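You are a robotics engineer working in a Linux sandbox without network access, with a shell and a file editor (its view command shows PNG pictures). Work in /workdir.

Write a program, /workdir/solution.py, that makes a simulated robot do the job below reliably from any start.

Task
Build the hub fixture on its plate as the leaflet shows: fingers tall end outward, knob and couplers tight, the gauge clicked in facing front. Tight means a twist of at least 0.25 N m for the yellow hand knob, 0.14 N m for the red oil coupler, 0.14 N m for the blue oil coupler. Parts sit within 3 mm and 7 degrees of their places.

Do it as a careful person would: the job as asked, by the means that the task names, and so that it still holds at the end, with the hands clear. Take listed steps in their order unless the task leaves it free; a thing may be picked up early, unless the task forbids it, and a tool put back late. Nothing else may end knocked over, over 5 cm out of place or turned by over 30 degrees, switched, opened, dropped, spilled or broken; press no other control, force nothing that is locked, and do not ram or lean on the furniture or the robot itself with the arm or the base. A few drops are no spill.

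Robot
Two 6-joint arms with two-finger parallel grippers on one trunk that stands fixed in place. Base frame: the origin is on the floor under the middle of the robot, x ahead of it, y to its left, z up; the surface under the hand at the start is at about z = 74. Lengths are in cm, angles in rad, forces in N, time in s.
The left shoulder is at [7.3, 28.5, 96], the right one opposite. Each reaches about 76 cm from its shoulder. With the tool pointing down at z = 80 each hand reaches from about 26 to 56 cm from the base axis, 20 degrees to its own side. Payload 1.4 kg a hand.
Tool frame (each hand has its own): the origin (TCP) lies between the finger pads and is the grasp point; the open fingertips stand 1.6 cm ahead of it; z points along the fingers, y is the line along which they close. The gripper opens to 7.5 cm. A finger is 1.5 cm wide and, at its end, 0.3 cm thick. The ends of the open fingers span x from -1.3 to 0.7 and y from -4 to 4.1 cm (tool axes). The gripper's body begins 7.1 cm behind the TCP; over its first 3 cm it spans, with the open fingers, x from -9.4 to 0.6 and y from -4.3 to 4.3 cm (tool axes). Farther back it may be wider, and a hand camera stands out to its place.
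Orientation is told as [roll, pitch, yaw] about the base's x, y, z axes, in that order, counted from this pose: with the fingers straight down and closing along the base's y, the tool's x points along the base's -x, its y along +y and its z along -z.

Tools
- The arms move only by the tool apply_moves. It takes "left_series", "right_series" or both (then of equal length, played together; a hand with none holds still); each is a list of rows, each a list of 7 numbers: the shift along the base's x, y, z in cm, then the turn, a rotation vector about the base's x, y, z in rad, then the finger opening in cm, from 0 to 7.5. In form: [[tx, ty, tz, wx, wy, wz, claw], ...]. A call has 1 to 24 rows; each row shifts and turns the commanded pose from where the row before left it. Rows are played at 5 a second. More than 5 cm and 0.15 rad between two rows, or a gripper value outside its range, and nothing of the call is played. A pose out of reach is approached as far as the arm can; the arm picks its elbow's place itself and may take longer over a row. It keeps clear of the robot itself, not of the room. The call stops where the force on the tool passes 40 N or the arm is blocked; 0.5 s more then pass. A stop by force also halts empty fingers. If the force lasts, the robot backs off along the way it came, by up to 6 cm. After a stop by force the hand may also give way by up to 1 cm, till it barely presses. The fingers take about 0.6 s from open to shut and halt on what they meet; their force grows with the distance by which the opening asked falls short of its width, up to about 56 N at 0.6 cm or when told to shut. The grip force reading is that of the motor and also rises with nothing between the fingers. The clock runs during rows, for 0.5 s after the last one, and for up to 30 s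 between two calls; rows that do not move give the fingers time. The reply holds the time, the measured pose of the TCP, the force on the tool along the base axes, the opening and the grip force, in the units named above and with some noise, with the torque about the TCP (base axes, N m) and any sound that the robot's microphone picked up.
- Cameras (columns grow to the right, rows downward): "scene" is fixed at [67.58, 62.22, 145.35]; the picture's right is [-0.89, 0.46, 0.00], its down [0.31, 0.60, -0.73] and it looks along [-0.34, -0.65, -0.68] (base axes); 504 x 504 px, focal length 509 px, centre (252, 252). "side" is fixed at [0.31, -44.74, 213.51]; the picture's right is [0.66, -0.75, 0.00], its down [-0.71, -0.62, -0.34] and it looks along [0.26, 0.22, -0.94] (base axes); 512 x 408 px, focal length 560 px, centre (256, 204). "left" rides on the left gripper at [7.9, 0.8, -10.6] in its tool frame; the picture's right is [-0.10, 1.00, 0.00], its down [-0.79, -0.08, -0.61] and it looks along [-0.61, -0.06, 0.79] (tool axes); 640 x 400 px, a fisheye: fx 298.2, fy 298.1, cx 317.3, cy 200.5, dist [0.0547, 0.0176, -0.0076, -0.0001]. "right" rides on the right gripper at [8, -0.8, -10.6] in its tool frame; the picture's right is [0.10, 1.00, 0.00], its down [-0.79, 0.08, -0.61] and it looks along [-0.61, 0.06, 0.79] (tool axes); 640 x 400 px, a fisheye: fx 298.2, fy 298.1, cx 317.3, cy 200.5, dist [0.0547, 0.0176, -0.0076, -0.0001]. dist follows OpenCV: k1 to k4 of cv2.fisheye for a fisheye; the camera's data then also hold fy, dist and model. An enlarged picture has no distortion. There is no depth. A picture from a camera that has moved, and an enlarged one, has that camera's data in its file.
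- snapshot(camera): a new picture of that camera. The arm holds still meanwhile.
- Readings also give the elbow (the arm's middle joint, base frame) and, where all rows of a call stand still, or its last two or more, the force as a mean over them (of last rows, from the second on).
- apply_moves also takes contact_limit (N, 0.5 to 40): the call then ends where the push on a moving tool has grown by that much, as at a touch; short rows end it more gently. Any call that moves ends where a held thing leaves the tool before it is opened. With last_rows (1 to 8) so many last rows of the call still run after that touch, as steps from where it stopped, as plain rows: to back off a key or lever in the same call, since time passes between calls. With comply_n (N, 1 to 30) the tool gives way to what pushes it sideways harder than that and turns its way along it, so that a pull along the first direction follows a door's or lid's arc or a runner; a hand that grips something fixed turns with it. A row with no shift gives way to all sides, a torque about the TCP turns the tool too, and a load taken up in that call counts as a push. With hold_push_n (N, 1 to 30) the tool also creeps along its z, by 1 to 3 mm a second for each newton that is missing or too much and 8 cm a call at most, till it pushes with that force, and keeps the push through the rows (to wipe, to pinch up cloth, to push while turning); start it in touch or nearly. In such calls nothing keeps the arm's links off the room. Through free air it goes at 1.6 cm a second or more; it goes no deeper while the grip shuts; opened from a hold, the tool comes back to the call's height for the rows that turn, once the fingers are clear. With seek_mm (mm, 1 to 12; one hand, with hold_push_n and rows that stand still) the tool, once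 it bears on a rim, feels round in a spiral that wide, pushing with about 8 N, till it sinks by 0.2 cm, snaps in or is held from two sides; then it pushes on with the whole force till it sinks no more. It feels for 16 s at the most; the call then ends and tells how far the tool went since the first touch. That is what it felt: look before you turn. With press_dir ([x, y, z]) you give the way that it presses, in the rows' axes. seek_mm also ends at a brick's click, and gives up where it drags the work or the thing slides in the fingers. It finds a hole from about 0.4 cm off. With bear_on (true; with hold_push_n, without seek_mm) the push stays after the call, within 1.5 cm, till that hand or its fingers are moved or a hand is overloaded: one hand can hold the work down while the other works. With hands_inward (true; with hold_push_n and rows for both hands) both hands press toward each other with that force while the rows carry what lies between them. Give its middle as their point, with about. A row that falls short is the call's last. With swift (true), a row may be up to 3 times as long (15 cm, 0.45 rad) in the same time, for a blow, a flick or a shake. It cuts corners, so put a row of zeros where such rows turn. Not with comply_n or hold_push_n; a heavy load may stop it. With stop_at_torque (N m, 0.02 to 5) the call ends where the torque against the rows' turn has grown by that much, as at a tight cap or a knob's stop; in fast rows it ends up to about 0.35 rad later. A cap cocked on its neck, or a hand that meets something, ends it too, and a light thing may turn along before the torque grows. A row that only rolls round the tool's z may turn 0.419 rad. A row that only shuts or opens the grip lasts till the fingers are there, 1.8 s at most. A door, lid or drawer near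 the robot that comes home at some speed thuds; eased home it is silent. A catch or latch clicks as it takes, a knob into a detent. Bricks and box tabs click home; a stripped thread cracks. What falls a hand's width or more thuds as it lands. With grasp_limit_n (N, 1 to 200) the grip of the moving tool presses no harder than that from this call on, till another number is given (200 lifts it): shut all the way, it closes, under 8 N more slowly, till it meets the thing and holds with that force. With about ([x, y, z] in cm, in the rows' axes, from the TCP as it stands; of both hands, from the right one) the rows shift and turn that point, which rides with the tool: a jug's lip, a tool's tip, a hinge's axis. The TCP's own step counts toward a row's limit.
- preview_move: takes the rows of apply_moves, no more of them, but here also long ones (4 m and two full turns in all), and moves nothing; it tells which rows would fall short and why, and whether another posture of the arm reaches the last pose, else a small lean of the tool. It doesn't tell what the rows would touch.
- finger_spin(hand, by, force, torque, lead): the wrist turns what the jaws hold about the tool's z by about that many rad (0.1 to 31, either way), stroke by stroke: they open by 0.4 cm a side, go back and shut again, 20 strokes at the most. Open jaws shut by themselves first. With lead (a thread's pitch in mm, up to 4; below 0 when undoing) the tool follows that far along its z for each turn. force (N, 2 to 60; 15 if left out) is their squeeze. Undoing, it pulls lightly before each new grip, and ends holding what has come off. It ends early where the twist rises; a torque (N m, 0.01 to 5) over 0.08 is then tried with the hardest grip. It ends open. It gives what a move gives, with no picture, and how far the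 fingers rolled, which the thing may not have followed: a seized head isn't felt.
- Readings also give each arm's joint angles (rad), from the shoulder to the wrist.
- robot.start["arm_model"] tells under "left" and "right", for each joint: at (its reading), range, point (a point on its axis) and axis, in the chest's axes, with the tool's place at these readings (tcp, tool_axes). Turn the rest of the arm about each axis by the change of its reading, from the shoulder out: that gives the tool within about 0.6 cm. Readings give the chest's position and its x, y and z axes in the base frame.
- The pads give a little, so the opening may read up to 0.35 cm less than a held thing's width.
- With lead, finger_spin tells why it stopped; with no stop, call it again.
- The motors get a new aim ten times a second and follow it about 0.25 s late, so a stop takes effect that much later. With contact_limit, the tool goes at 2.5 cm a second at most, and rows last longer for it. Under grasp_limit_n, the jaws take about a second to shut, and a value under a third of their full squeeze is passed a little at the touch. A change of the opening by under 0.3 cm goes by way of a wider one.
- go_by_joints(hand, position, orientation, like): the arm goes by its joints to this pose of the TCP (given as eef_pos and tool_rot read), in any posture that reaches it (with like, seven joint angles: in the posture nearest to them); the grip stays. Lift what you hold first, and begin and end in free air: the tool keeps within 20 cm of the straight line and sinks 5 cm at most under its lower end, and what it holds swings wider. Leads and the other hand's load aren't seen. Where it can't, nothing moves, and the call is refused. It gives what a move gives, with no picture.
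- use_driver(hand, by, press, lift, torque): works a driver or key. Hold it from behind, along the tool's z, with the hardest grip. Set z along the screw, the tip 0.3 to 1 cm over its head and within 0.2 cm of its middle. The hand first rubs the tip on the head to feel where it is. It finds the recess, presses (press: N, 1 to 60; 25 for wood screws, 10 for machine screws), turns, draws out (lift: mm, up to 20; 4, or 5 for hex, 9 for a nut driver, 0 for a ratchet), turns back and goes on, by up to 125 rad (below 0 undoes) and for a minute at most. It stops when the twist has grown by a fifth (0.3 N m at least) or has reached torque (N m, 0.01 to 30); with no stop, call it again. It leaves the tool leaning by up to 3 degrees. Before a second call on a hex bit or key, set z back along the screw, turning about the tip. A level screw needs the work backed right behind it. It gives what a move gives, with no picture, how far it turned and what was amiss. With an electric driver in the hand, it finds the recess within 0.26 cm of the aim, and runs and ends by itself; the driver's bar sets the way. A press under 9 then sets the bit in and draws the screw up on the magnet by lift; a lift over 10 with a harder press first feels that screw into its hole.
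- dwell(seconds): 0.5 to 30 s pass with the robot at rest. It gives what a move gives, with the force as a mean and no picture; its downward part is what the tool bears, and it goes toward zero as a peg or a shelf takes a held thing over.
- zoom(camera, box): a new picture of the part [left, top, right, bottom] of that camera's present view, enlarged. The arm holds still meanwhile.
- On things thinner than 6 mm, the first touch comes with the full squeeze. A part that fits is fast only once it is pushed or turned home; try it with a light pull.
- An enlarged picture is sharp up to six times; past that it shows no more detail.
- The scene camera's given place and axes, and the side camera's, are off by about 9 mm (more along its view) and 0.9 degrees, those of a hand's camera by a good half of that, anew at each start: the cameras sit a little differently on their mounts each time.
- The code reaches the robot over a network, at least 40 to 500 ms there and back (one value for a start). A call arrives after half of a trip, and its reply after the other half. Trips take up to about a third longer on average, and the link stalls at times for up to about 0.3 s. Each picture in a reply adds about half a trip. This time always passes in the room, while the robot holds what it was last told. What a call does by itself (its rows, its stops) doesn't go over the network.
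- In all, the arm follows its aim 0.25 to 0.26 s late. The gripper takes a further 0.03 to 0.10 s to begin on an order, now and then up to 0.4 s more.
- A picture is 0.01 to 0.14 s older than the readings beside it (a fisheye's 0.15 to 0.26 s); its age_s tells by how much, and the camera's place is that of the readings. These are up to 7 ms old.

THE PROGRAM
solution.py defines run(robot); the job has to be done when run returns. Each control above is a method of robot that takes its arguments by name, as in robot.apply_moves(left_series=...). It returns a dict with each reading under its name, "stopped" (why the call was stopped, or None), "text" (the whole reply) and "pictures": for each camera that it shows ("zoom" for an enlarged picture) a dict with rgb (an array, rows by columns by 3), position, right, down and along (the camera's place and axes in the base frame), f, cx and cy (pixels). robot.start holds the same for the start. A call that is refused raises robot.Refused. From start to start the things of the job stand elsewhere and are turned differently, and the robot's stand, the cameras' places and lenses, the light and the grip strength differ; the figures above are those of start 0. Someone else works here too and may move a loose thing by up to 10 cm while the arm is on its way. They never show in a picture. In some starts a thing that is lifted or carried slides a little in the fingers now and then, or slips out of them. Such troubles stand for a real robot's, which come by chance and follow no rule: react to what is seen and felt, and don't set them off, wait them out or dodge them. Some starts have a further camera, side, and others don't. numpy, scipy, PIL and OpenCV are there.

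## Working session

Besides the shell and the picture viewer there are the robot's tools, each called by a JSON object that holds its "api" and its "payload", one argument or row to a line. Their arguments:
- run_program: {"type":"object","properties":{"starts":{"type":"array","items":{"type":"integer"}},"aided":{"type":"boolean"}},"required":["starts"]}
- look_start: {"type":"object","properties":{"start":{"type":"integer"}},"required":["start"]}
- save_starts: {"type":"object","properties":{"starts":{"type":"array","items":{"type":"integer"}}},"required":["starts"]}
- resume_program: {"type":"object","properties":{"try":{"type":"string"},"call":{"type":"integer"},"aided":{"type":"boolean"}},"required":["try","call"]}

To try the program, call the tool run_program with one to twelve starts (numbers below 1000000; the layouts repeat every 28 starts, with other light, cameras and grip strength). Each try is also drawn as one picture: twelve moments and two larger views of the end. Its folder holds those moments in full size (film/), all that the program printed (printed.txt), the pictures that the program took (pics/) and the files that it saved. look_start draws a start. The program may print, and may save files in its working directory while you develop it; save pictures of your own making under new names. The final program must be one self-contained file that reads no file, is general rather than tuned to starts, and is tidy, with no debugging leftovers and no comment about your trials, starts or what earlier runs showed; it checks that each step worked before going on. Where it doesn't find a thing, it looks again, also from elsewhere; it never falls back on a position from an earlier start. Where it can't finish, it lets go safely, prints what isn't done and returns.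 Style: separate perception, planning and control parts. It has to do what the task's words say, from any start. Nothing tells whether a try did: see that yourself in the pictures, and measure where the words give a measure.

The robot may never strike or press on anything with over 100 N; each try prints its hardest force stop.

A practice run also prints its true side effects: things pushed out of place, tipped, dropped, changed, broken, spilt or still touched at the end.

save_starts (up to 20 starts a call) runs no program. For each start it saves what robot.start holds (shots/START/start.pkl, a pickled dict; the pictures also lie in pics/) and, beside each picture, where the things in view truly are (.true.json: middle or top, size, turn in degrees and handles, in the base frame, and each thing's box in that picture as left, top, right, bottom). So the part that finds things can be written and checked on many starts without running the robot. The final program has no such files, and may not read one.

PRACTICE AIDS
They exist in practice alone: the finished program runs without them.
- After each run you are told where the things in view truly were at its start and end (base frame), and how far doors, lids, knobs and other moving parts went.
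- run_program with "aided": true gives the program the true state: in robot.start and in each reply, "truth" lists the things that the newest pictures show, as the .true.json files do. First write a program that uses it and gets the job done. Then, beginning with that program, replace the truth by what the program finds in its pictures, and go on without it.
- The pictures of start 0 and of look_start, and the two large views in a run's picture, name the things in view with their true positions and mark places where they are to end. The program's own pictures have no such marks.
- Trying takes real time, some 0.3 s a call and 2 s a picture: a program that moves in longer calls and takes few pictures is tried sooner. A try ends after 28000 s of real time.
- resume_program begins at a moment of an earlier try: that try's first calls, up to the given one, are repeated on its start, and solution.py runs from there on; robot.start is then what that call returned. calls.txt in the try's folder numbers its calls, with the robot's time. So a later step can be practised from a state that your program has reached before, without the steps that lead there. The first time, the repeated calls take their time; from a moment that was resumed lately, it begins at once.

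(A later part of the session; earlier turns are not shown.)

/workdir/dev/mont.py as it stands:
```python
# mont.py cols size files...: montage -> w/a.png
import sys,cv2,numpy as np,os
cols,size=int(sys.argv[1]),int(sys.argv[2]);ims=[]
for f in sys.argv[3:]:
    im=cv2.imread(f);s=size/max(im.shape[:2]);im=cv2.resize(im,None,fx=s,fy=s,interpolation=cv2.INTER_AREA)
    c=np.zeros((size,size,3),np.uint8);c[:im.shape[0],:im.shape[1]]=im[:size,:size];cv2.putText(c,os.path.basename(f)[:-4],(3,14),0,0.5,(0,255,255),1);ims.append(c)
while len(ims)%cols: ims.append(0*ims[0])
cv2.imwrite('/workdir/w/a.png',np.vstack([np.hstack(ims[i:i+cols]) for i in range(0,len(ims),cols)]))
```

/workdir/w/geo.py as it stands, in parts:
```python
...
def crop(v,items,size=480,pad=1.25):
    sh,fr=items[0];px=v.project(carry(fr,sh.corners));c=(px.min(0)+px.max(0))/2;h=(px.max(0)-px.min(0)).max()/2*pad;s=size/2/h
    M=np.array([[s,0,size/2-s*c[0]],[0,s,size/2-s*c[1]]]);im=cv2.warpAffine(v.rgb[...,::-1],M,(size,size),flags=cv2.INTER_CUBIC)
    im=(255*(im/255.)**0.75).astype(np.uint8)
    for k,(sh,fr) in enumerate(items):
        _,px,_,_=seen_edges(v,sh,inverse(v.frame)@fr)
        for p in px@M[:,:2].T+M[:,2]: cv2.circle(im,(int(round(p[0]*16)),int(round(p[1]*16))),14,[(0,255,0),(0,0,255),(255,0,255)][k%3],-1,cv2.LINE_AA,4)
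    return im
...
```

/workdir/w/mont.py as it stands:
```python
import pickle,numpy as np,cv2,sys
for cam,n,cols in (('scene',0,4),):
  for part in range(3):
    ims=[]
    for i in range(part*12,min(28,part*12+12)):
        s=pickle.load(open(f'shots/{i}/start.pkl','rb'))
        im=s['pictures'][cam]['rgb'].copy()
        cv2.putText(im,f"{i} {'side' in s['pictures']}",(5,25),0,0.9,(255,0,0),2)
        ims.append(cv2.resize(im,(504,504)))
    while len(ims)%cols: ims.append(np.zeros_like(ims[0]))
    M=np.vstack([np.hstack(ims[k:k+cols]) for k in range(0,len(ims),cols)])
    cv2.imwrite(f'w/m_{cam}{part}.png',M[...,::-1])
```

{"api": "run_program", "payload": {
  "starts": [217,218,219,220,221,222,223,224,225,226,227,228]
}}

```text
start 217: the program ran to its end; ended at 1862 s after 926 calls; force stops 1, the hardest at 40 N; side effects: none; picture: runs/066_start217/film.png
truly, at the start (base frame, cm): steel dowel middle [44.5, 22.9, 75.4], turned -80.0 degrees; brass stop pin middle [45.9, -1.7, 75.8], turned 136.0 degrees; steel dowel middle [71.1, -6.7, 75.4], turned 25.0 degrees; brass stop pin middle [46.2, 27.4, 75.8], turned -51.0 degrees; grey fixture body middle [63.0, 29.5, 75.6], turned 90.0 degrees; rest finger middle [43.3, -5.3, 75.7], turned -17.0 degrees; rest finger middle [48.6, -22.0, 75.7], turned -38.0 degrees; rest finger middle [52.2, -16.2, 75.7], turned -4.0 degrees; rest finger middle [52.2, -26.9, 75.7], turned -6.0 degrees; rest finger middle [59.2, -13.6, 75.7], turned 29.0 degrees; rest finger middle [48.6, -9.9, 75.7], turned 10.0 degrees; rest finger middle [61.4, -20.7, 75.7], turned -1.0 degrees; rest finger middle [61.9, -31.9, 75.7], turned -27.0 degrees; red spring middle [68.7, 6.3, 75.1], turned -4.0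 degrees; slotted collet middle [46.1, 15.4, 75.7], turned -90.0 degrees; black spreader cone middle [51.9, 36.1, 75.2], turned -59.0 degrees
truly, at the end (base frame, cm): brass stop pin middle [52.4, 6.9, 78.5], turned 107.0 degrees; steel dowel middle [55.4, 14.1, 76.0], turned 101.0 degrees; brass stop pin middle [62.6, 11.1, 78.5], turned -97.0 degrees; grey fixture body middle [57.5, 9.0, 77.6], turned 90.0 degrees; rest finger middle [62.0, 9.1, 78.3], turned 0.0 degrees; rest finger middle [54.3, 12.3, 78.3], turned 135.0 degrees; rest finger middle [60.8, 5.8, 78.3], turned -45.0 degrees; rest finger middle [52.8, 9.1, 78.3], turned 180.0 degrees; rest finger middle [57.5, 13.6, 78.3], turned 90.0 degrees; rest finger middle [57.5, 4.5, 78.3], turned -90.0 degrees; rest finger middle [60.7, 12.3, 78.3], turned 45.0 degrees; rest finger middle [54.2, 5.8, 78.3], turned -135.0 degrees; red spring middle [57.5, 9.1, 79.5], turned -33.0 degrees; slotted collet middle [57.5, 9.1, 80.1], turned -89.0 degrees; black spreader cone middle [57.5, 9.0, 81.9], turned -89.0 degrees; yellow hand knob middle [57.5, 9.0, 84.0], turned 158.0 degrees
finger: stopped in row 6 (left hand): the held thing left the tool; the commanded pose is now the measured one
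finger: stopped in row 5 (right hand): the held thing left the tool; the commanded pose is now the measured one
knob tightened to 0.43 N m
red coupler: stopped in row 4 (right hand): the force on the tool passed its limit at 40 N (the readings are from after the stop); the commanded pose is now the measured one
red coupler tightened to 0.33 N m
blue coupler tightened to 0.28 N m
the fixture is built

start 218: the program ran to its end; ended at 1549 s after 780 calls; force stops 0; side effects: none; picture: runs/066_start218/film.png
truly, at the start (base frame, cm): steel dowel middle [25.9, 8.3, 75.4], turned 84.0 degrees; brass stop pin middle [20.4, -21.5, 75.8], turned 63.0 degrees; steel dowel middle [57.5, -29.6, 75.4], turned 179.0 degrees; brass stop pin middle [47.5, -43.9, 75.8], turned 3.0 degrees; grey fixture body middle [42.0, -4.0, 75.6], turned -4.0 degrees; rest finger middle [28.1, -32.2, 75.7], turned 2.0 degrees; rest finger middle [32.5, -46.2, 75.7], turned -27.0 degrees; rest finger middle [35.6, -53.5, 75.7], turned -10.0 degrees; rest finger middle [40.6, -49.3, 75.7], turned 23.0 degrees; rest finger middle [52.6, -39.0, 75.7], turned 3.0 degrees; rest finger middle [39.9, -41.6, 75.7], turned 34.0 degrees; rest finger middle [55.4, -45.5, 75.7], turned 12.0 degrees; rest finger middle [52.3, -53.8, 75.7], turned -26.0 degrees; red spring middle [30.8, -17.1, 75.1], turned 108.0 degrees; slotted collet middle [29.1, 3.1, 75.7], turned -105.0 degrees; black spreader cone middle [33.7, 11.0, 75.2], turned 52.0 degrees
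truly, at the end (base frame, cm): steel dowel middle [44.6, -26.1, 76.0], turned 39.0 degrees; brass stop pin middle [37.4, -23.1, 78.5], turned -119.0 degrees; steel dowel middle [40.4, -15.9, 76.0], turned -166.0 degrees; brass stop pin middle [47.6, -18.9, 78.5], turned -57.0 degrees; grey fixture body middle [42.5, -21.0, 77.6], turned -90.0 degrees; rest finger middle [45.7, -17.7, 78.3], turned 46.0 degrees; rest finger middle [47.1, -21.0, 78.3], turned 0.0 degrees; rest finger middle [45.8, -24.2, 78.3], turned -45.0 degrees; rest finger middle [42.5, -16.3, 78.3], turned 90.0 degrees; rest finger middle [42.5, -25.5, 78.3], turned -90.0 degrees; rest finger middle [39.3, -17.8, 78.3], turned 135.0 degrees; rest finger middle [39.3, -24.2, 78.3], turned -135.0 degrees; rest finger middle [38.0, -20.9, 78.3], turned -179.0 degrees; red spring middle [42.5, -21.0, 79.5], turned 94.0 degrees; slotted collet middle [42.5, -21.0, 80.1], turned -145.0 degrees; black spreader cone middle [42.5, -21.0, 81.9], turned 7.0 degrees
finger: the finger is not in the hand as it should be
stopped in row 1 (right hand): the held thing left the tool; the commanded pose is now the measured one
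finger: the finger is not in the hand as it should be
stopped in row 1 (right hand): the held thing left the tool; the commanded pose is now the measured one
pin: stopped in row 6 (right hand): the held thing left the tool; the commanded pose is now the measured one
collet: stopped in row 6 (right hand): the held thing left the tool; the commanded pose is now the measured one
knob tightened to 0.48 N m
red coupler tightened to 0.45 N m
blue coupler tightened to 0.42 N m
the fixture is built

start 219: the program ran to its end; ended at 1589 s after 829 calls; force stops 0; side effects: none; picture: runs/066_start219/film.png
truly, at the start (base frame, cm): steel dowel middle [37.4, 14.1, 75.4], turned 57.0 degrees; brass stop pin middle [36.2, -20.3, 75.8], turned -102.0 degrees; steel dowel middle [27.1, -15.2, 75.4], turned -171.0 degrees; brass stop pin middle [29.5, -28.4, 75.8], turned -78.0 degrees; grey fixture body middle [51.0, 3.6, 75.6], turned 31.0 degrees; rest finger middle [44.0, -34.9, 75.7], turned -16.0 degrees; rest finger middle [40.0, -40.4, 75.7], turned 33.0 degrees; rest finger middle [45.4, -41.9, 75.7], turned 3.0 degrees; rest finger middle [46.2, -51.4, 75.7], turned 44.0 degrees; rest finger middle [53.7, -35.1, 75.7], turned -20.0 degrees; rest finger middle [60.6, -39.7, 75.7], turned -11.0 degrees; rest finger middle [61.5, -50.6, 75.7], turned -33.0 degrees; rest finger middle [54.2, -54.9, 75.7], turned -7.0 degrees; red spring middle [34.8, 7.2, 75.1], turned -109.0 degrees; slotted collet middle [36.2, -11.0, 75.7], turned 24.0 degrees; black spreader cone middle [27.8, 0.1, 75.2], turned -17.0 degrees
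truly, at the end (base frame, cm): steel dowel middle [45.4, -10.9, 76.0], turned 32.0 degrees; brass stop pin middle [52.6, -13.9, 78.5], turned 166.0 degrees; steel dowel middle [49.6, -21.1, 76.0], turned 173.0 degrees; brass stop pin middle [42.4, -18.1, 78.5], turned -138.0 degrees; grey fixture body middle [47.5, -16.0, 77.6], turned 90.0 degrees; rest finger middle [44.3, -12.7, 78.3], turned 135.0 degrees; rest finger middle [50.7, -12.8, 78.3], turned 45.0 degrees; rest finger middle [52.0, -16.0, 78.3], turned -1.0 degrees; rest finger middle [50.7, -19.2, 78.3], turned -46.0 degrees; rest finger middle [47.5, -20.6, 78.3], turned -90.0 degrees; rest finger middle [47.5, -11.4, 78.3], turned 90.0 degrees; rest finger middle [42.8, -15.9, 78.3], turned 180.0 degrees; rest finger middle [44.3, -19.2, 78.3], turned -135.0 degrees; red spring middle [47.5, -16.0, 79.5], turned -129.0 degrees; slotted collet middle [47.5, -16.0, 80.1], turned 23.0 degrees; black spreader cone middle [47.5, -16.0, 81.9], turned -63.0 degrees
finger: the finger does not go in
spring: the spring is not between the pads
spring: the spring is not where it was
knob tightened to 0.44 N m
red coupler tightened to 0.31 N m
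blue coupler: the blue coupler is not in the hand as it should be
stopped in row 1 (right hand): the held thing left the tool; the commanded pose is now the measured one
blue coupler tightened to 0.34 N m
the fixture is built

start 220: the program ran to its end; ended at 1599 s after 885 calls; force stops 0; side effects: none; picture: runs/066_start220/film.png
truly, at the start (base frame, cm): steel dowel middle [34.7, 16.2, 75.4], turned 124.0 degrees; brass stop pin middle [56.8, -30.2, 75.8], turned 170.0 degrees; steel dowel middle [65.4, -25.9, 75.4], turned -60.0 degrees; brass stop pin middle [64.9, -11.7, 75.8], turned 165.0 degrees; grey fixture body middle [61.0, 11.0, 75.6], turned 11.0 degrees; rest finger middle [36.9, -16.8, 75.7], turned -18.0 degrees; rest finger middle [43.9, -30.9, 75.7], turned 26.0 degrees; rest finger middle [48.9, -33.5, 75.7], turned -12.0 degrees; rest finger middle [50.4, -40.8, 75.7], turned -35.0 degrees; rest finger middle [51.8, -27.1, 75.7], turned 37.0 degrees; rest finger middle [64.1, -30.8, 75.7], turned 19.0 degrees; rest finger middle [64.4, -41.1, 75.7], turned 38.0 degrees; rest finger middle [48.7, -46.7, 75.7], turned 22.0 degrees; red spring middle [51.6, 22.9, 75.1], turned 126.0 degrees; slotted collet middle [32.9, 8.2, 75.7], turned -177.0 degrees; black spreader cone middle [40.1, 6.2, 75.2], turned -62.0 degrees
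truly, at the end (base frame, cm): steel dowel middle [54.6, -11.1, 76.0], turned 79.0 degrees; brass stop pin middle [57.6, -3.9, 78.5], turned -161.0 degrees; steel dowel middle [50.4, -0.9, 76.0], turned -33.0 degrees; brass stop pin middle [47.4, -8.1, 78.5], turned -106.0 degrees; grey fixture body middle [52.5, -6.0, 77.6], turned -90.0 degrees; rest finger middle [52.5, -10.7, 78.3], turned -90.0 degrees; rest finger middle [55.8, -2.7, 78.3], turned 45.0 degrees; rest finger middle [57.1, -6.0, 78.3], turned 0.0 degrees; rest finger middle [55.7, -9.2, 78.3], turned -45.0 degrees; rest finger middle [52.5, -1.5, 78.3], turned 90.0 degrees; rest finger middle [49.3, -2.8, 78.3], turned 135.0 degrees; rest finger middle [47.8, -6.1, 78.3], turned 180.0 degrees; rest finger middle [49.3, -9.3, 78.3], turned -135.0 degrees; red spring middle [52.5, -6.0, 79.5], turned 108.0 degrees; slotted collet middle [52.5, -6.0, 80.1], turned 152.0 degrees; black spreader cone middle [52.5, -6.0, 81.9], turned -76.0 degrees
knob tightened to 0.45 N m
red coupler tightened to 0.36 N m
blue coupler tightened to 0.36 N m
the fixture is built

start 221: the program ran to its end; ended at 1911 s after 894 calls; force stops 0; side effects: none; picture: runs/066_start221/film.png
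truly, at the start (base frame, cm): steel dowel middle [33.1, -24.0, 75.4], turned -72.0 degrees; brass stop pin middle [41.8, -13.3, 74.7], turned 87.0 degrees; steel dowel middle [32.9, 16.5, 75.4], turned 94.0 degrees; brass stop pin middle [51.5, -27.1, 75.8], turned -12.0 degrees; grey fixture body middle [51.8, 13.7, 75.6], turned 29.0 degrees; rest finger middle [57.2, -25.0, 75.7], turned -26.0 degrees; rest finger middle [47.8, -34.8, 75.7], turned -20.0 degrees; rest finger middle [61.3, -43.1, 75.7], turned 5.0 degrees; rest finger middle [61.2, -46.3, 75.7], turned -17.0 degrees; rest finger middle [46.2, -27.3, 75.7], turned -7.0 degrees; rest finger middle [63.0, -33.5, 75.7], turned 15.0 degrees; rest finger middle [57.7, -33.3, 75.7], turned 6.0 degrees; rest finger middle [47.1, -44.4, 75.7], turned -15.0 degrees; red spring middle [42.7, -5.0, 75.1], turned 127.0 degrees; slotted collet middle [62.2, 34.7, 75.7], turned 123.0 degrees; black spreader cone middle [36.8, 8.9, 75.2], turned -150.0 degrees
truly, at the end (base frame, cm): steel dowel middle [50.4, -1.0, 76.0], turned -56.0 degrees; brass stop pin middle [47.4, -8.2, 78.5], turned 66.0 degrees; brass stop pin middle [57.6, -3.9, 78.5], turned 22.0 degrees; grey fixture body middle [52.5, -6.0, 77.6], turned 91.0 degrees; rest finger middle [52.6, -10.6, 78.3], turned -89.0 degrees; rest finger middle [55.7, -2.8, 78.3], turned 46.0 degrees; rest finger middle [49.4, -9.3, 78.3], turned -134.0 degrees; rest finger middle [47.9, -6.1, 78.3], turned -178.0 degrees; rest finger middle [57.1, -6.0, 78.3], turned 1.0 degrees; rest finger middle [49.2, -2.8, 78.3], turned 135.0 degrees; rest finger middle [55.8, -9.2, 78.3], turned -44.0 degrees; rest finger middle [52.5, -1.5, 78.3], turned 92.0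 degrees; red spring middle [52.5, -6.0, 79.5], turned 155.0 degrees; slotted collet middle [52.5, -6.1, 80.1], turned 79.0 degrees; black spreader cone middle [52.5, -6.0, 81.9], turned -164.0 degrees; yellow hand knob middle [52.5, -6.0, 84.0], turned 177.0 degrees
finger: the finger is not in the hand as it should be
stopped in row 1 (left hand): the held thing left the tool; the commanded pose is now the measured one
finger: stopped in row 11 (left hand): the held thing left the tool; the commanded pose is now the measured one
finger: the finger is not in the hand as it should be
stopped in row 1 (right hand): the held thing left the tool; the commanded pose is now the measured one
knob tightened to 0.46 N m
red coupler tightened to 0.48 N m
blue coupler tightened to 0.36 N m
the fixture is built

start 222: the program ran to its end; ended at 1644 s after 725 calls; force stops 0; side effects: none; picture: runs/066_start222/film.png
truly, at the start (base frame, cm): steel dowel middle [44.9, -44.8, 75.4], turned -103.0 degrees; brass stop pin middle [39.1, -35.0, 75.8], turned -177.0 degrees; steel dowel middle [32.5, -34.1, 75.4], turned 17.0 degrees; brass stop pin middle [56.3, -43.7, 75.8], turned 20.0 degrees; grey fixture body middle [57.4, -4.4, 75.6], turned 51.0 degrees; rest finger middle [59.3, -39.8, 75.7], turned 35.0 degrees; rest finger middle [44.7, -49.8, 75.7], turned -36.0 degrees; rest finger middle [50.8, -46.3, 75.7], turned 30.0 degrees; rest finger middle [42.6, -57.6, 75.7], turned 13.0 degrees; rest finger middle [64.9, -38.5, 75.7], turned 21.0 degrees; rest finger middle [59.7, -49.8, 75.7], turned 9.0 degrees; rest finger middle [65.6, -45.5, 75.7], turned -8.0 degrees; rest finger middle [48.1, -61.3, 75.7], turned -12.0 degrees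; red spring middle [31.8, -26.5, 75.1], turned 160.0 degrees; slotted collet middle [41.1, -18.3, 75.7], turned 119.0 degrees; black spreader cone middle [42.3, -6.2, 75.2], turned 105.0 degrees
truly, at the end (base frame, cm): steel dowel middle [54.6, -26.1, 76.0], turned -177.0 degrees; brass stop pin middle [47.4, -23.1, 78.5], turned 154.0 degrees; steel dowel middle [50.4, -15.9, 76.0], turned 32.0 degrees; brass stop pin middle [57.6, -18.9, 78.5], turned -24.0 degrees; grey fixture body middle [52.5, -21.0, 77.6], turned 90.0 degrees; rest finger middle [48.0, -21.0, 78.3], turned -180.0 degrees; rest finger middle [57.1, -21.0, 78.3], turned 0.0 degrees; rest finger middle [55.8, -24.3, 78.3], turned -45.0 degrees; rest finger middle [52.5, -16.5, 78.3], turned 90.0 degrees; rest finger middle [49.3, -17.8, 78.3], turned 136.0 degrees; rest finger middle [52.5, -25.5, 78.3], turned -90.0 degrees; rest finger middle [49.3, -24.2, 78.3], turned -134.0 degrees; rest finger middle [55.7, -17.8, 78.3], turned 46.0 degrees; red spring middle [52.5, -21.0, 79.5], turned 159.0 degrees; slotted collet middle [52.5, -21.0, 80.1], turned 119.0 degrees; black spreader cone middle [52.5, -21.0, 81.9], turned 90.0 degrees
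knob tightened to 0.45 N m
red coupler tightened to 0.32 N m
blue coupler tightened to 0.48 N m
the fixture is built

start 223: the program ran to its end; ended at 1551 s after 818 calls; force stops 0; side effects: none; picture: runs/066_start223/film.png
truly, at the start (base frame, cm): steel dowel middle [30.6, -5.4, 75.4], turned -132.0 degrees; brass stop pin middle [50.5, 14.4, 75.8], turned -109.0 degrees; steel dowel middle [31.9, -26.8, 75.4], turned 89.0 degrees; brass stop pin middle [40.2, -16.3, 75.8], turned -144.0 degrees; grey fixture body middle [63.4, 10.7, 75.6], turned 178.0 degrees; rest finger middle [48.4, -28.3, 75.7], turned 29.0 degrees; rest finger middle [42.6, -22.9, 75.7], turned -28.0 degrees; rest finger middle [43.2, -26.8, 75.7], turned 0.0 degrees; rest finger middle [37.8, -46.2, 75.7], turned -6.0 degrees; rest finger middle [53.7, -29.6, 75.7], turned 18.0 degrees; rest finger middle [49.3, -23.9, 75.7], turned -8.0 degrees; rest finger middle [44.9, -34.6, 75.7], turned 16.0 degrees; rest finger middle [63.0, -45.6, 75.7], turned -26.0 degrees; red spring middle [37.1, 20.9, 75.1], turned -6.0 degrees; slotted collet middle [35.5, 28.5, 75.7], turned 94.0 degrees; black spreader cone middle [39.8, 15.4, 75.2], turned 19.0 degrees
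truly, at the end (base frame, cm): brass stop pin middle [47.4, -8.1, 78.5], turned -155.0 degrees; steel dowel middle [50.4, -0.9, 76.0], turned 124.0 degrees; brass stop pin middle [57.5, -3.9, 78.5], turned -143.0 degrees; grey fixture body middle [52.4, -6.0, 77.6], turned 90.0 degrees; rest finger middle [52.5, -10.5, 78.3], turned -90.0 degrees; rest finger middle [49.2, -9.2, 78.3], turned -135.0 degrees; rest finger middle [57.1, -6.0, 78.3], turned 0.0 degrees; rest finger middle [52.5, -1.4, 78.3], turned 90.0 degrees; rest finger middle [55.8, -2.7, 78.3], turned 45.0 degrees; rest finger middle [47.9, -6.0, 78.3], turned 180.0 degrees; rest finger middle [55.7, -9.2, 78.3], turned -45.0 degrees; rest finger middle [49.2, -2.7, 78.3], turned 136.0 degrees; red spring middle [52.5, -6.0, 79.5], turned -33.0 degrees; slotted collet middle [52.5, -6.0, 80.1], turned 78.0 degrees; black spreader cone middle [52.5, -5.9, 81.9], turned -11.0 degrees; yellow hand knob middle [52.5, -6.0, 84.0], turned 169.0 degrees
finger: the fingers do not get round the finger
finger: the finger is not between the pads
spring: the spring cannot be put there as it is held
knob: the knob is not where it was
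knob tightened to 0.58 N m
red coupler tightened to 0.28 N m
blue coupler tightened to 0.51 N m
the fixture is built

start 224: the program ran to its end; ended at 1493 s after 733 calls; force stops 0; side effects: none; picture: runs/066_start224/film.png
truly, at the start (base frame, cm): steel dowel middle [28.8, 6.6, 75.4], turned -17.0 degrees; brass stop pin middle [45.6, -33.4, 75.8], turned -6.0 degrees; steel dowel middle [22.0, -18.0, 75.4], turned -93.0 degrees; brass stop pin middle [30.8, -23.5, 75.8], turned 180.0 degrees; grey fixture body middle [48.6, 5.1, 75.6], turned -166.0 degrees; rest finger middle [34.0, -31.8, 75.7], turned 1.0 degrees; rest finger middle [33.2, -36.9, 75.7], turned -18.0 degrees; rest finger middle [39.8, -36.3, 75.7], turned 3.0 degrees; rest finger middle [40.5, -43.6, 75.7], turned -32.0 degrees; rest finger middle [55.4, -23.9, 75.7], turned -10.0 degrees; rest finger middle [50.1, -37.9, 75.7], turned -26.0 degrees; rest finger middle [58.2, -37.8, 75.7], turned 16.0 degrees; rest finger middle [49.3, -47.5, 75.7], turned -27.0 degrees; red spring middle [33.0, 10.3, 75.1], turned 8.0 degrees; slotted collet middle [50.1, 30.3, 75.7], turned 132.0 degrees; black spreader cone middle [23.1, -9.5, 75.2], turned -97.0 degrees
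truly, at the end (base frame, cm): steel dowel middle [44.6, -16.1, 76.0], turned -62.0 degrees; brass stop pin middle [37.4, -13.2, 78.5], turned 99.0 degrees; steel dowel middle [40.4, -5.9, 76.0], turned -48.0 degrees; brass stop pin middle [47.6, -8.9, 78.5], turned 178.0 degrees; grey fixture body middle [42.5, -11.0, 77.6], turned 90.0 degrees; rest finger middle [45.7, -7.8, 78.3], turned 45.0 degrees; rest finger middle [47.0, -11.0, 78.3], turned 0.0 degrees; rest finger middle [42.5, -15.6, 78.3], turned -90.0 degrees; rest finger middle [45.7, -14.2, 78.3], turned -45.0 degrees; rest finger middle [39.3, -14.2, 78.3], turned -135.0 degrees; rest finger middle [42.5, -6.5, 78.3], turned 90.0 degrees; rest finger middle [37.9, -11.1, 78.3], turned 180.0 degrees; rest finger middle [39.3, -7.8, 78.3], turned 135.0 degrees; red spring middle [42.5, -11.0, 79.5], turned -11.0 degrees; slotted collet middle [42.5, -11.0, 80.1], turned 87.0 degrees; black spreader cone middle [42.5, -11.0, 81.9], turned -7.0 degrees
spring: the spring cannot be put there as it is held
spring: the spring is not where it was
knob tightened to 0.58 N m
red coupler tightened to 0.49 N m
blue coupler tightened to 0.29 N m
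the fixture is built

start 225: the program ran to its end; ended at 1762 s after 730 calls; force stops 0; side effects: none; picture: runs/066_start225/film.png
truly, at the start (base frame, cm): steel dowel middle [20.8, -3.5, 75.4], turned -152.0 degrees; brass stop pin middle [32.6, -14.7, 75.8], turned 115.0 degrees; steel dowel middle [30.5, 11.3, 75.4], turned -81.0 degrees; brass stop pin middle [39.7, -35.3, 75.8], turned 21.0 degrees; grey fixture body middle [48.8, 5.1, 75.6], turned 118.0 degrees; rest finger middle [38.8, -39.0, 75.7], turned 28.0 degrees; rest finger middle [33.8, -37.4, 75.7], turned 9.0 degrees; rest finger middle [37.7, -48.3, 75.7], turned -37.0 degrees; rest finger middle [43.9, -57.7, 75.7], turned 12.0 degrees; rest finger middle [44.3, -34.3, 75.7], turned 27.0 degrees; rest finger middle [38.5, -43.5, 75.7], turned -5.0 degrees; rest finger middle [46.5, -46.4, 75.7], turned 8.0 degrees; rest finger middle [57.4, -54.0, 75.7], turned 36.0 degrees; red spring middle [32.2, -20.2, 75.1], turned 140.0 degrees; slotted collet middle [31.1, 18.5, 75.7], turned -128.0 degrees; black spreader cone middle [31.0, -0.7, 75.2], turned 158.0 degrees
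truly, at the end (base frame, cm): steel dowel middle [44.6, -21.1, 76.0], turned -153.0 degrees; brass stop pin middle [47.6, -13.8, 78.5], turned 27.0 degrees; steel dowel middle [40.4, -10.9, 76.0], turned -111.0 degrees; brass stop pin middle [37.4, -18.1, 78.5], turned -39.0 degrees; grey fixture body middle [42.5, -16.0, 77.6], turned 90.0 degrees; rest finger middle [39.2, -12.7, 78.3], turned 135.0 degrees; rest finger middle [45.8, -19.1, 78.3], turned -45.0 degrees; rest finger middle [47.1, -16.0, 78.3], turned 0.0 degrees; rest finger middle [42.5, -11.4, 78.3], turned 91.0 degrees; rest finger middle [37.9, -15.9, 78.3], turned -180.0 degrees; rest finger middle [45.7, -12.7, 78.3], turned 45.0 degrees; rest finger middle [42.5, -20.5, 78.3], turned -90.0 degrees; rest finger middle [39.2, -19.2, 78.3], turned -135.0 degrees; red spring middle [42.5, -16.0, 79.5], turned 156.0 degrees; slotted collet middle [42.5, -16.0, 80.1], turned 164.0 degrees; black spreader cone middle [42.5, -16.0, 81.9], turned 127.0 degrees
finger: the fingers do not get round the finger
finger: the fingers do not get round the finger
finger: the fingers do not get round the finger
finger: the finger is not in the hand as it should be
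the finger is not in the hand as it should be
collet: the collet is not where it was
knob tightened to 0.52 N m
red coupler tightened to 0.29 N m
blue coupler tightened to 0.28 N m
the fixture is built

start 226: the program ran to its end; ended at 1703 s after 804 calls; force stops 0; side effects: none; picture: runs/066_start226/film.png
truly, at the start (base frame, cm): steel dowel middle [44.7, 27.8, 75.4], turned -58.0 degrees; brass stop pin middle [57.2, -22.0, 75.8], turned 54.0 degrees; steel dowel middle [41.7, 12.5, 75.4], turned -115.0 degrees; brass stop pin middle [38.7, -34.1, 75.8], turned 176.0 degrees; grey fixture body middle [56.2, 13.6, 75.6], turned -56.0 degrees; rest finger middle [57.0, -30.2, 75.7], turned -6.0 degrees; rest finger middle [44.8, -34.7, 75.7], turned -36.0 degrees; rest finger middle [39.1, -40.6, 75.7], turned 6.0 degrees; rest finger middle [41.6, -46.7, 75.7], turned 9.0 degrees; rest finger middle [49.5, -27.1, 75.7], turned 11.0 degrees; rest finger middle [55.5, -35.1, 75.7], turned -10.0 degrees; rest finger middle [61.1, -26.8, 75.7], turned 19.0 degrees; rest finger middle [60.8, -40.7, 75.7], turned -18.0 degrees; red spring middle [36.1, -1.7, 75.1], turned -121.0 degrees; slotted collet middle [36.4, 9.5, 75.7], turned -81.0 degrees; black spreader cone middle [52.6, 36.0, 75.2], turned 93.0 degrees
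truly, at the end (base frame, cm): brass stop pin middle [42.4, -8.2, 78.5], turned 175.0 degrees; steel dowel middle [49.6, -11.1, 76.0], turned -146.0 degrees; brass stop pin middle [52.6, -3.9, 78.5], turned -93.0 degrees; grey fixture body middle [47.5, -6.0, 77.6], turned -90.0 degrees; rest finger middle [50.7, -2.8, 78.3], turned 45.0 degrees; rest finger middle [47.6, -10.6, 78.3], turned -91.0 degrees; rest finger middle [50.7, -9.2, 78.3], turned -44.0 degrees; rest finger middle [44.2, -2.7, 78.3], turned 135.0 degrees; rest finger middle [52.0, -6.0, 78.3], turned 0.0 degrees; rest finger middle [47.5, -1.4, 78.3], turned 90.0 degrees; rest finger middle [44.3, -9.2, 78.3], turned -135.0 degrees; rest finger middle [43.0, -6.1, 78.3], turned 179.0 degrees; red spring middle [47.5, -6.0, 79.5], turned -135.0 degrees; slotted collet middle [47.5, -6.0, 80.1], turned -111.0 degrees; black spreader cone middle [47.5, -6.0, 81.9], turned 33.0 degrees; yellow hand knob middle [47.5, -6.0, 84.0], turned -144.0 degrees
finger: the finger is not in the hand as it should be
stopped in row 1 (right hand): the held thing left the tool; the commanded pose is now the measured one
finger: the finger is not in the hand as it should be
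stopped in row 1 (right hand): the held thing left the tool; the commanded pose is now the measured one
finger: the finger is not in the hand as it should be
stopped in row 1 (right hand): the held thing left the tool; the commanded pose is now the measured one
knob tightened to 0.47 N m
red coupler tightened to 0.58 N m
blue coupler tightened to 0.40 N m
the fixture is built

start 227: the program ran to its end; ended at 1817 s after 869 calls; force stops 0; side effects: none; picture: runs/066_start227/film.png
truly, at the start (base frame, cm): steel dowel middle [51.0, -36.9, 75.4], turned -47.0 degrees; brass stop pin middle [26.6, -9.8, 75.8], turned -72.0 degrees; steel dowel middle [27.4, -33.8, 75.4], turned 62.0 degrees; brass stop pin middle [59.4, -22.1, 75.8], turned 155.0 degrees; grey fixture body middle [56.7, 4.2, 75.6], turned -117.0 degrees; rest finger middle [42.0, -39.2, 75.7], turned 15.0 degrees; rest finger middle [42.6, -44.3, 75.7], turned 3.0 degrees; rest finger middle [41.5, -48.0, 75.7], turned 2.0 degrees; rest finger middle [42.7, -57.6, 75.7], turned 28.0 degrees; rest finger middle [63.2, -30.3, 75.7], turned -32.0 degrees; rest finger middle [49.2, -41.0, 75.7], turned -5.0 degrees; rest finger middle [58.2, -43.1, 75.7], turned -4.0 degrees; rest finger middle [52.6, -47.9, 75.7], turned 13.0 degrees; red spring middle [42.2, 21.4, 75.1], turned 80.0 degrees; slotted collet middle [34.6, 25.1, 75.7], turned 83.0 degrees; black spreader cone middle [27.9, -0.1, 75.2], turned -92.0 degrees
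truly, at the end (base frame, cm): steel dowel middle [45.4, -10.9, 76.0], turned -13.0 degrees; brass stop pin middle [52.5, -13.9, 78.5], turned 154.0 degrees; steel dowel middle [49.6, -21.1, 76.0], turned 94.0 degrees; brass stop pin middle [42.4, -18.1, 78.5], turned -115.0 degrees; grey fixture body middle [47.5, -16.0, 77.6], turned -90.0 degrees; rest finger middle [50.7, -19.2, 78.3], turned -46.0 degrees; rest finger middle [52.1, -16.0, 78.3], turned 0.0 degrees; rest finger middle [50.6, -12.8, 78.3], turned 46.0 degrees; rest finger middle [47.4, -11.4, 78.3], turned 90.0 degrees; rest finger middle [44.2, -19.3, 78.3], turned -134.0 degrees; rest finger middle [42.9, -16.0, 78.3], turned -179.0 degrees; rest finger middle [44.3, -12.8, 78.3], turned 135.0 degrees; rest finger middle [47.5, -20.6, 78.3], turned -90.0 degrees; red spring middle [47.4, -16.0, 79.5], turned 56.0 degrees; slotted collet middle [47.5, -16.0, 80.1], turned 38.0 degrees; black spreader cone middle [47.5, -15.9, 81.9], turned -140.0 degrees
finger: the fingers do not get round the finger
finger: the finger is not in the hand as it should be
stopped in row 1 (right hand): the held thing left the tool; the commanded pose is now the measured one
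pin: the pin does not go in
knob tightened to 0.50 N m
red coupler tightened to 0.31 N m
blue coupler tightened to 0.29 N m
the fixture is built

start 228: the program ran to its end; ended at 1679 s after 862 calls; force stops 0; side effects: none; picture: runs/066_start228/film.png
truly, at the start (base frame, cm): steel dowel middle [31.8, 4.0, 75.4], turned -31.0 degrees; brass stop pin middle [34.7, 23.0, 75.8], turned 113.0 degrees; steel dowel middle [41.7, -14.6, 75.4], turned 122.0 degrees; brass stop pin middle [36.1, 27.1, 75.8], turned -161.0 degrees; grey fixture body middle [60.8, 20.5, 75.6], turned 89.0 degrees; rest finger middle [46.1, -15.7, 75.7], turned 22.0 degrees; rest finger middle [47.7, -24.7, 75.7], turned 2.0 degrees; rest finger middle [57.9, -15.1, 75.7], turned 41.0 degrees; rest finger middle [61.4, -30.6, 75.7], turned 44.0 degrees; rest finger middle [51.0, -17.6, 75.7], turned 20.0 degrees; rest finger middle [64.2, -25.4, 75.7], turned -6.0 degrees; rest finger middle [67.3, -18.5, 75.7], turned 35.0 degrees; rest finger middle [48.4, -30.0, 75.7], turned -27.0 degrees; red spring middle [49.4, 17.7, 75.1], turned 147.0 degrees; slotted collet middle [61.6, 34.6, 75.7], turned 160.0 degrees; black spreader cone middle [39.9, 38.2, 75.2], turned -112.0 degrees
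truly, at the end (base frame, cm): steel dowel middle [50.4, 9.1, 76.0], turned 82.0 degrees; brass stop pin middle [47.4, 1.9, 78.5], turned 52.0 degrees; steel dowel middle [54.6, -1.1, 76.0], turned 124.0 degrees; brass stop pin middle [57.6, 6.1, 78.5], turned 138.0 degrees; grey fixture body middle [52.5, 4.0, 77.6], turned 90.0 degrees; rest finger middle [55.6, 7.2, 78.3], turned 45.0 degrees; rest finger middle [57.1, 4.0, 78.3], turned 1.0 degrees; rest finger middle [52.5, 8.7, 78.3], turned 91.0 degrees; rest finger middle [47.9, 4.0, 78.3], turned 180.0 degrees; rest finger middle [52.5, -0.5, 78.3], turned -90.0 degrees; rest finger middle [49.3, 7.2, 78.3], turned 135.0 degrees; rest finger middle [49.3, 0.8, 78.3], turned -135.0 degrees; rest finger middle [55.8, 0.7, 78.3], turned -45.0 degrees; red spring middle [52.4, 4.0, 79.5], turned 127.0 degrees; slotted collet middle [52.5, 4.0, 80.1], turned 131.0 degrees; black spreader cone middle [52.5, 4.0, 81.9], turned -157.0 degrees
knob tightened to 0.45 N m
red coupler tightened to 0.39 N m
blue coupler tightened to 0.44 N m
the fixture is built
```

```bash
cd /workdir; fs=""; for s in $(seq 217 228); do d=runs/066_start$s; f=$(ls $d/pics/*.png | sort -V | tail -1); echo $f; fs="$fs $f"; done; python dev/mont.py 4 420 $fs; cp w/a.png w/gauge066.png; ls runs/066_start217/film | tail -6
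```

```text
runs/066_start217/pics/990_zoom.png
runs/066_start218/pics/841_zoom.png
runs/066_start219/pics/889_zoom.png
runs/066_start220/pics/948_zoom.png
runs/066_start221/pics/960_zoom.png
runs/066_start222/pics/787_zoom.png
runs/066_start223/pics/879_zoom.png
runs/066_start224/pics/793_zoom.png
runs/066_start225/pics/793_zoom.png
runs/066_start226/pics/867_zoom.png
runs/066_start227/pics/935_zoom.png
runs/066_start228/pics/924_zoom.png
06_640s.png
07_835s.png
08_1036s.png
09_1274s.png
10_1568s.png
11_1862s.png
```

View /workdir/runs/066_start217/film.png

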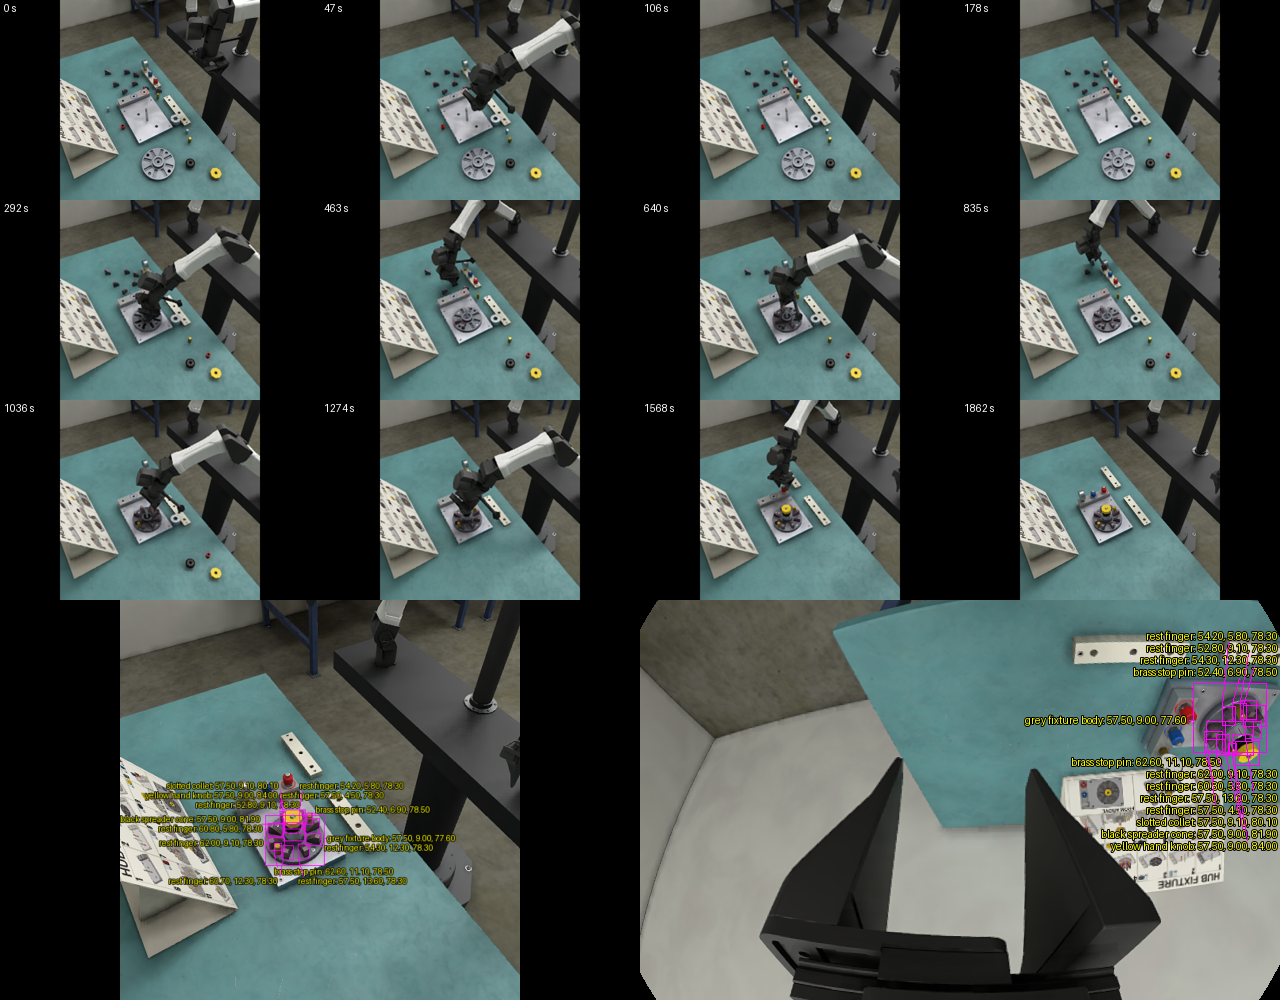

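View /workdir/w/gauge066.png

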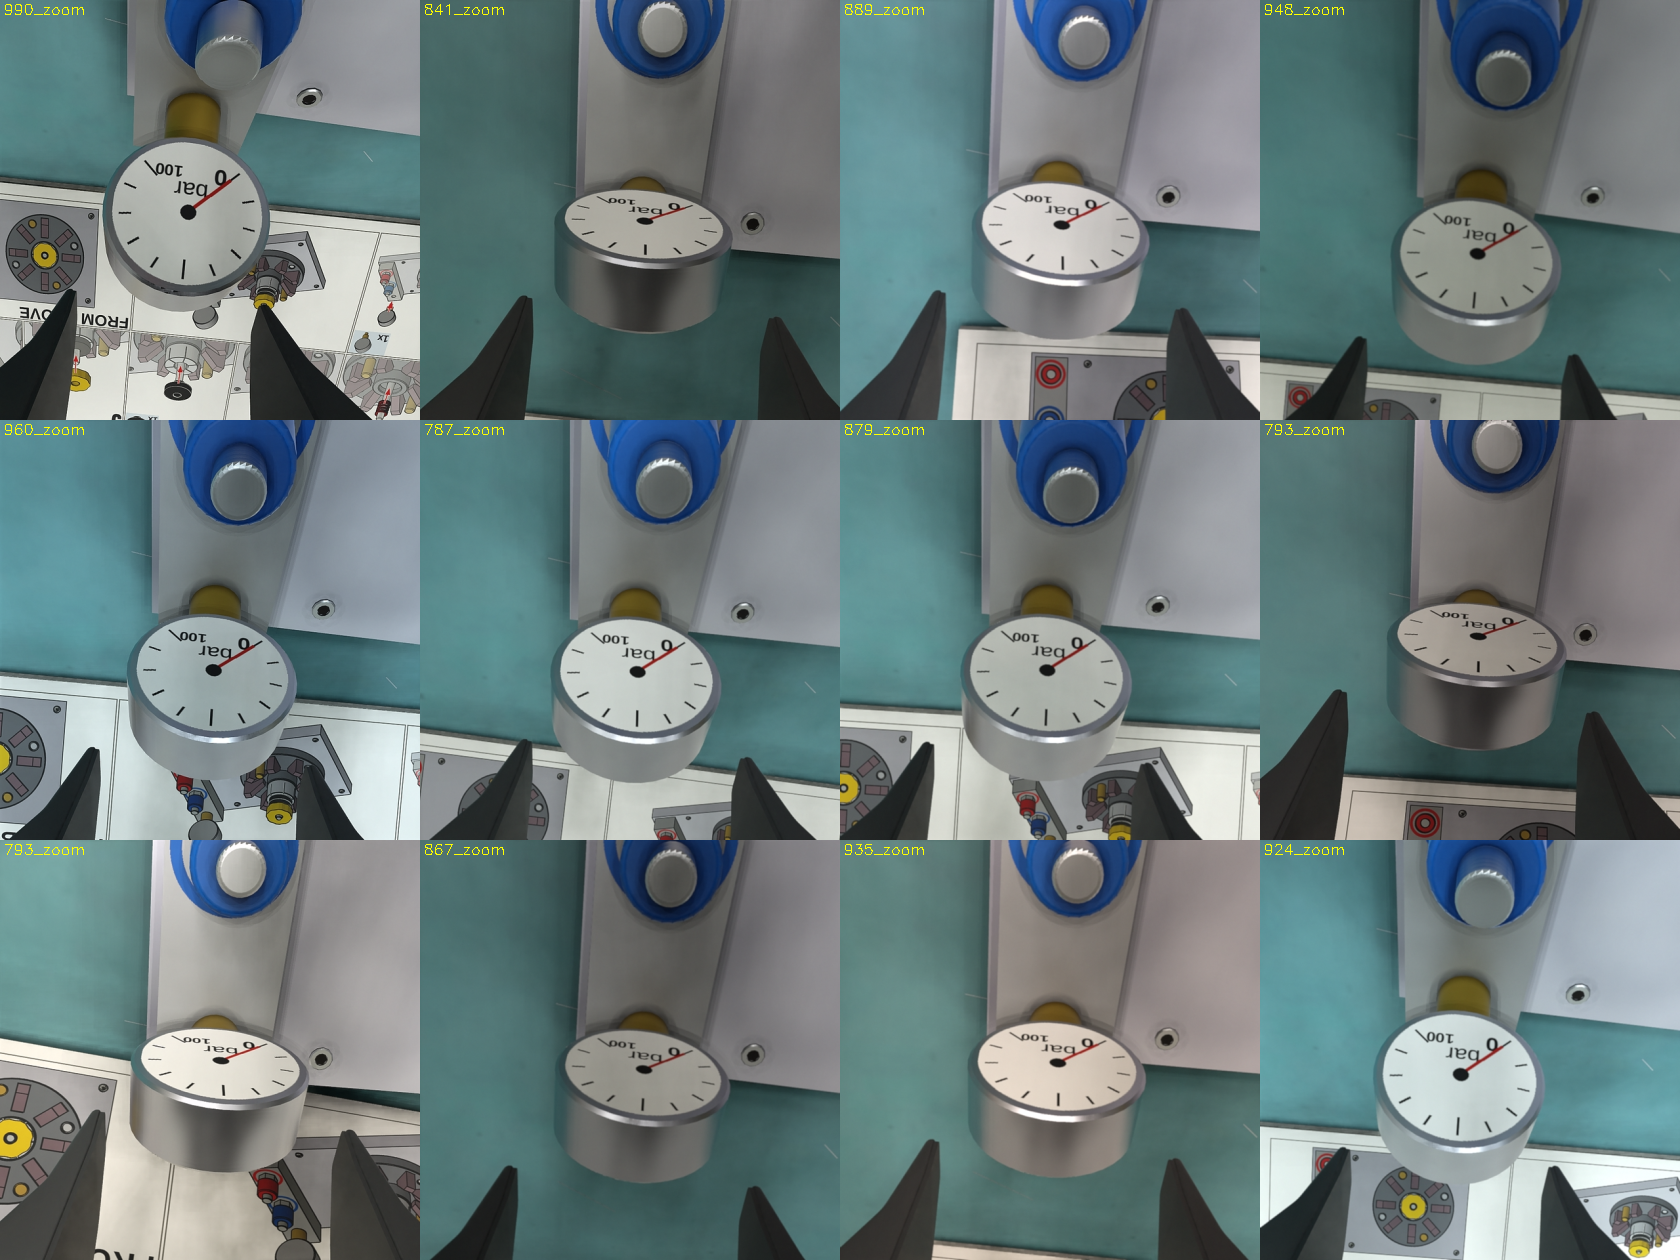

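```bash
cd /workdir && python - <<'E'
import glob, json, numpy as np
from PIL import Image, ImageDraw
cen={217:(57.5,9),218:(42.5,-21),219:(47.5,-16),220:(52.5,-6),221:(52.5,-6),222:(52.5,-21),223:(52.5,-6),224:(42.5,-11),225:(42.5,-16),226:(47.5,-6),227:(47.5,-16),228:(52.5,4)}
out=Image.new('RGB',(4*420,3*420))
for i,s in enumerate(cen):
    f=sorted(glob.glob(f'runs/066_start{s}/film/*.png'))[-1]
    im=Image.open(f).convert('RGB'); a=np.asarray(im).astype(int)
    m=(a[...,0]>130)&(a[...,1]>110)&(a[...,2]<0.45*a[...,1])
    ys,xs=np.nonzero(m)
    cx,cy=(np.median(xs),np.median(ys)) if len(xs) else (im.width/2,im.height/2)
    r=im.width*0.17
    t=im.crop((int(cx-r),int(cy-r),int(cx+r),int(cy+r))).resize((420,420),Image.LANCZOS)
    ImageDraw.Draw(t).text((4,4),str(s),fill='white')
    out.paste(t,(i%4*420,i//4*420))
out.save('w/end066.png')
E
for s in $(seq 217 228); do echo "$s: $(grep -i -c click runs/066_start$s/calls.txt) clicks, $(grep -i -c thud runs/066_start$s/calls.txt) thuds, $(grep -i -c crack runs/066_start$s/calls.txt) cracks"; done; tail -5 runs/066_start217/calls.txt
```

```text
217: 0 clicks, 0 thuds, 0 cracks
218: 0 clicks, 0 thuds, 0 cracks
219: 0 clicks, 0 thuds, 0 cracks
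220: 0 clicks, 0 thuds, 0 cracks
221: 0 clicks, 0 thuds, 0 cracks
222: 0 clicks, 0 thuds, 0 cracks
223: 0 clicks, 0 thuds, 0 cracks
224: 0 clicks, 0 thuds, 0 cracks
225: 0 clicks, 0 thuds, 0 cracks
226: 0 clicks, 0 thuds, 0 cracks
227: 0 clicks, 0 thuds, 0 cracks
228: 0 clicks, 0 thuds, 0 cracks
922 1854.2 s apply_moves
923 1856.0 s apply_moves
924 1856.2 s zoom
925 1860.8 s apply_moves
926 1861.9 s apply_moves
```

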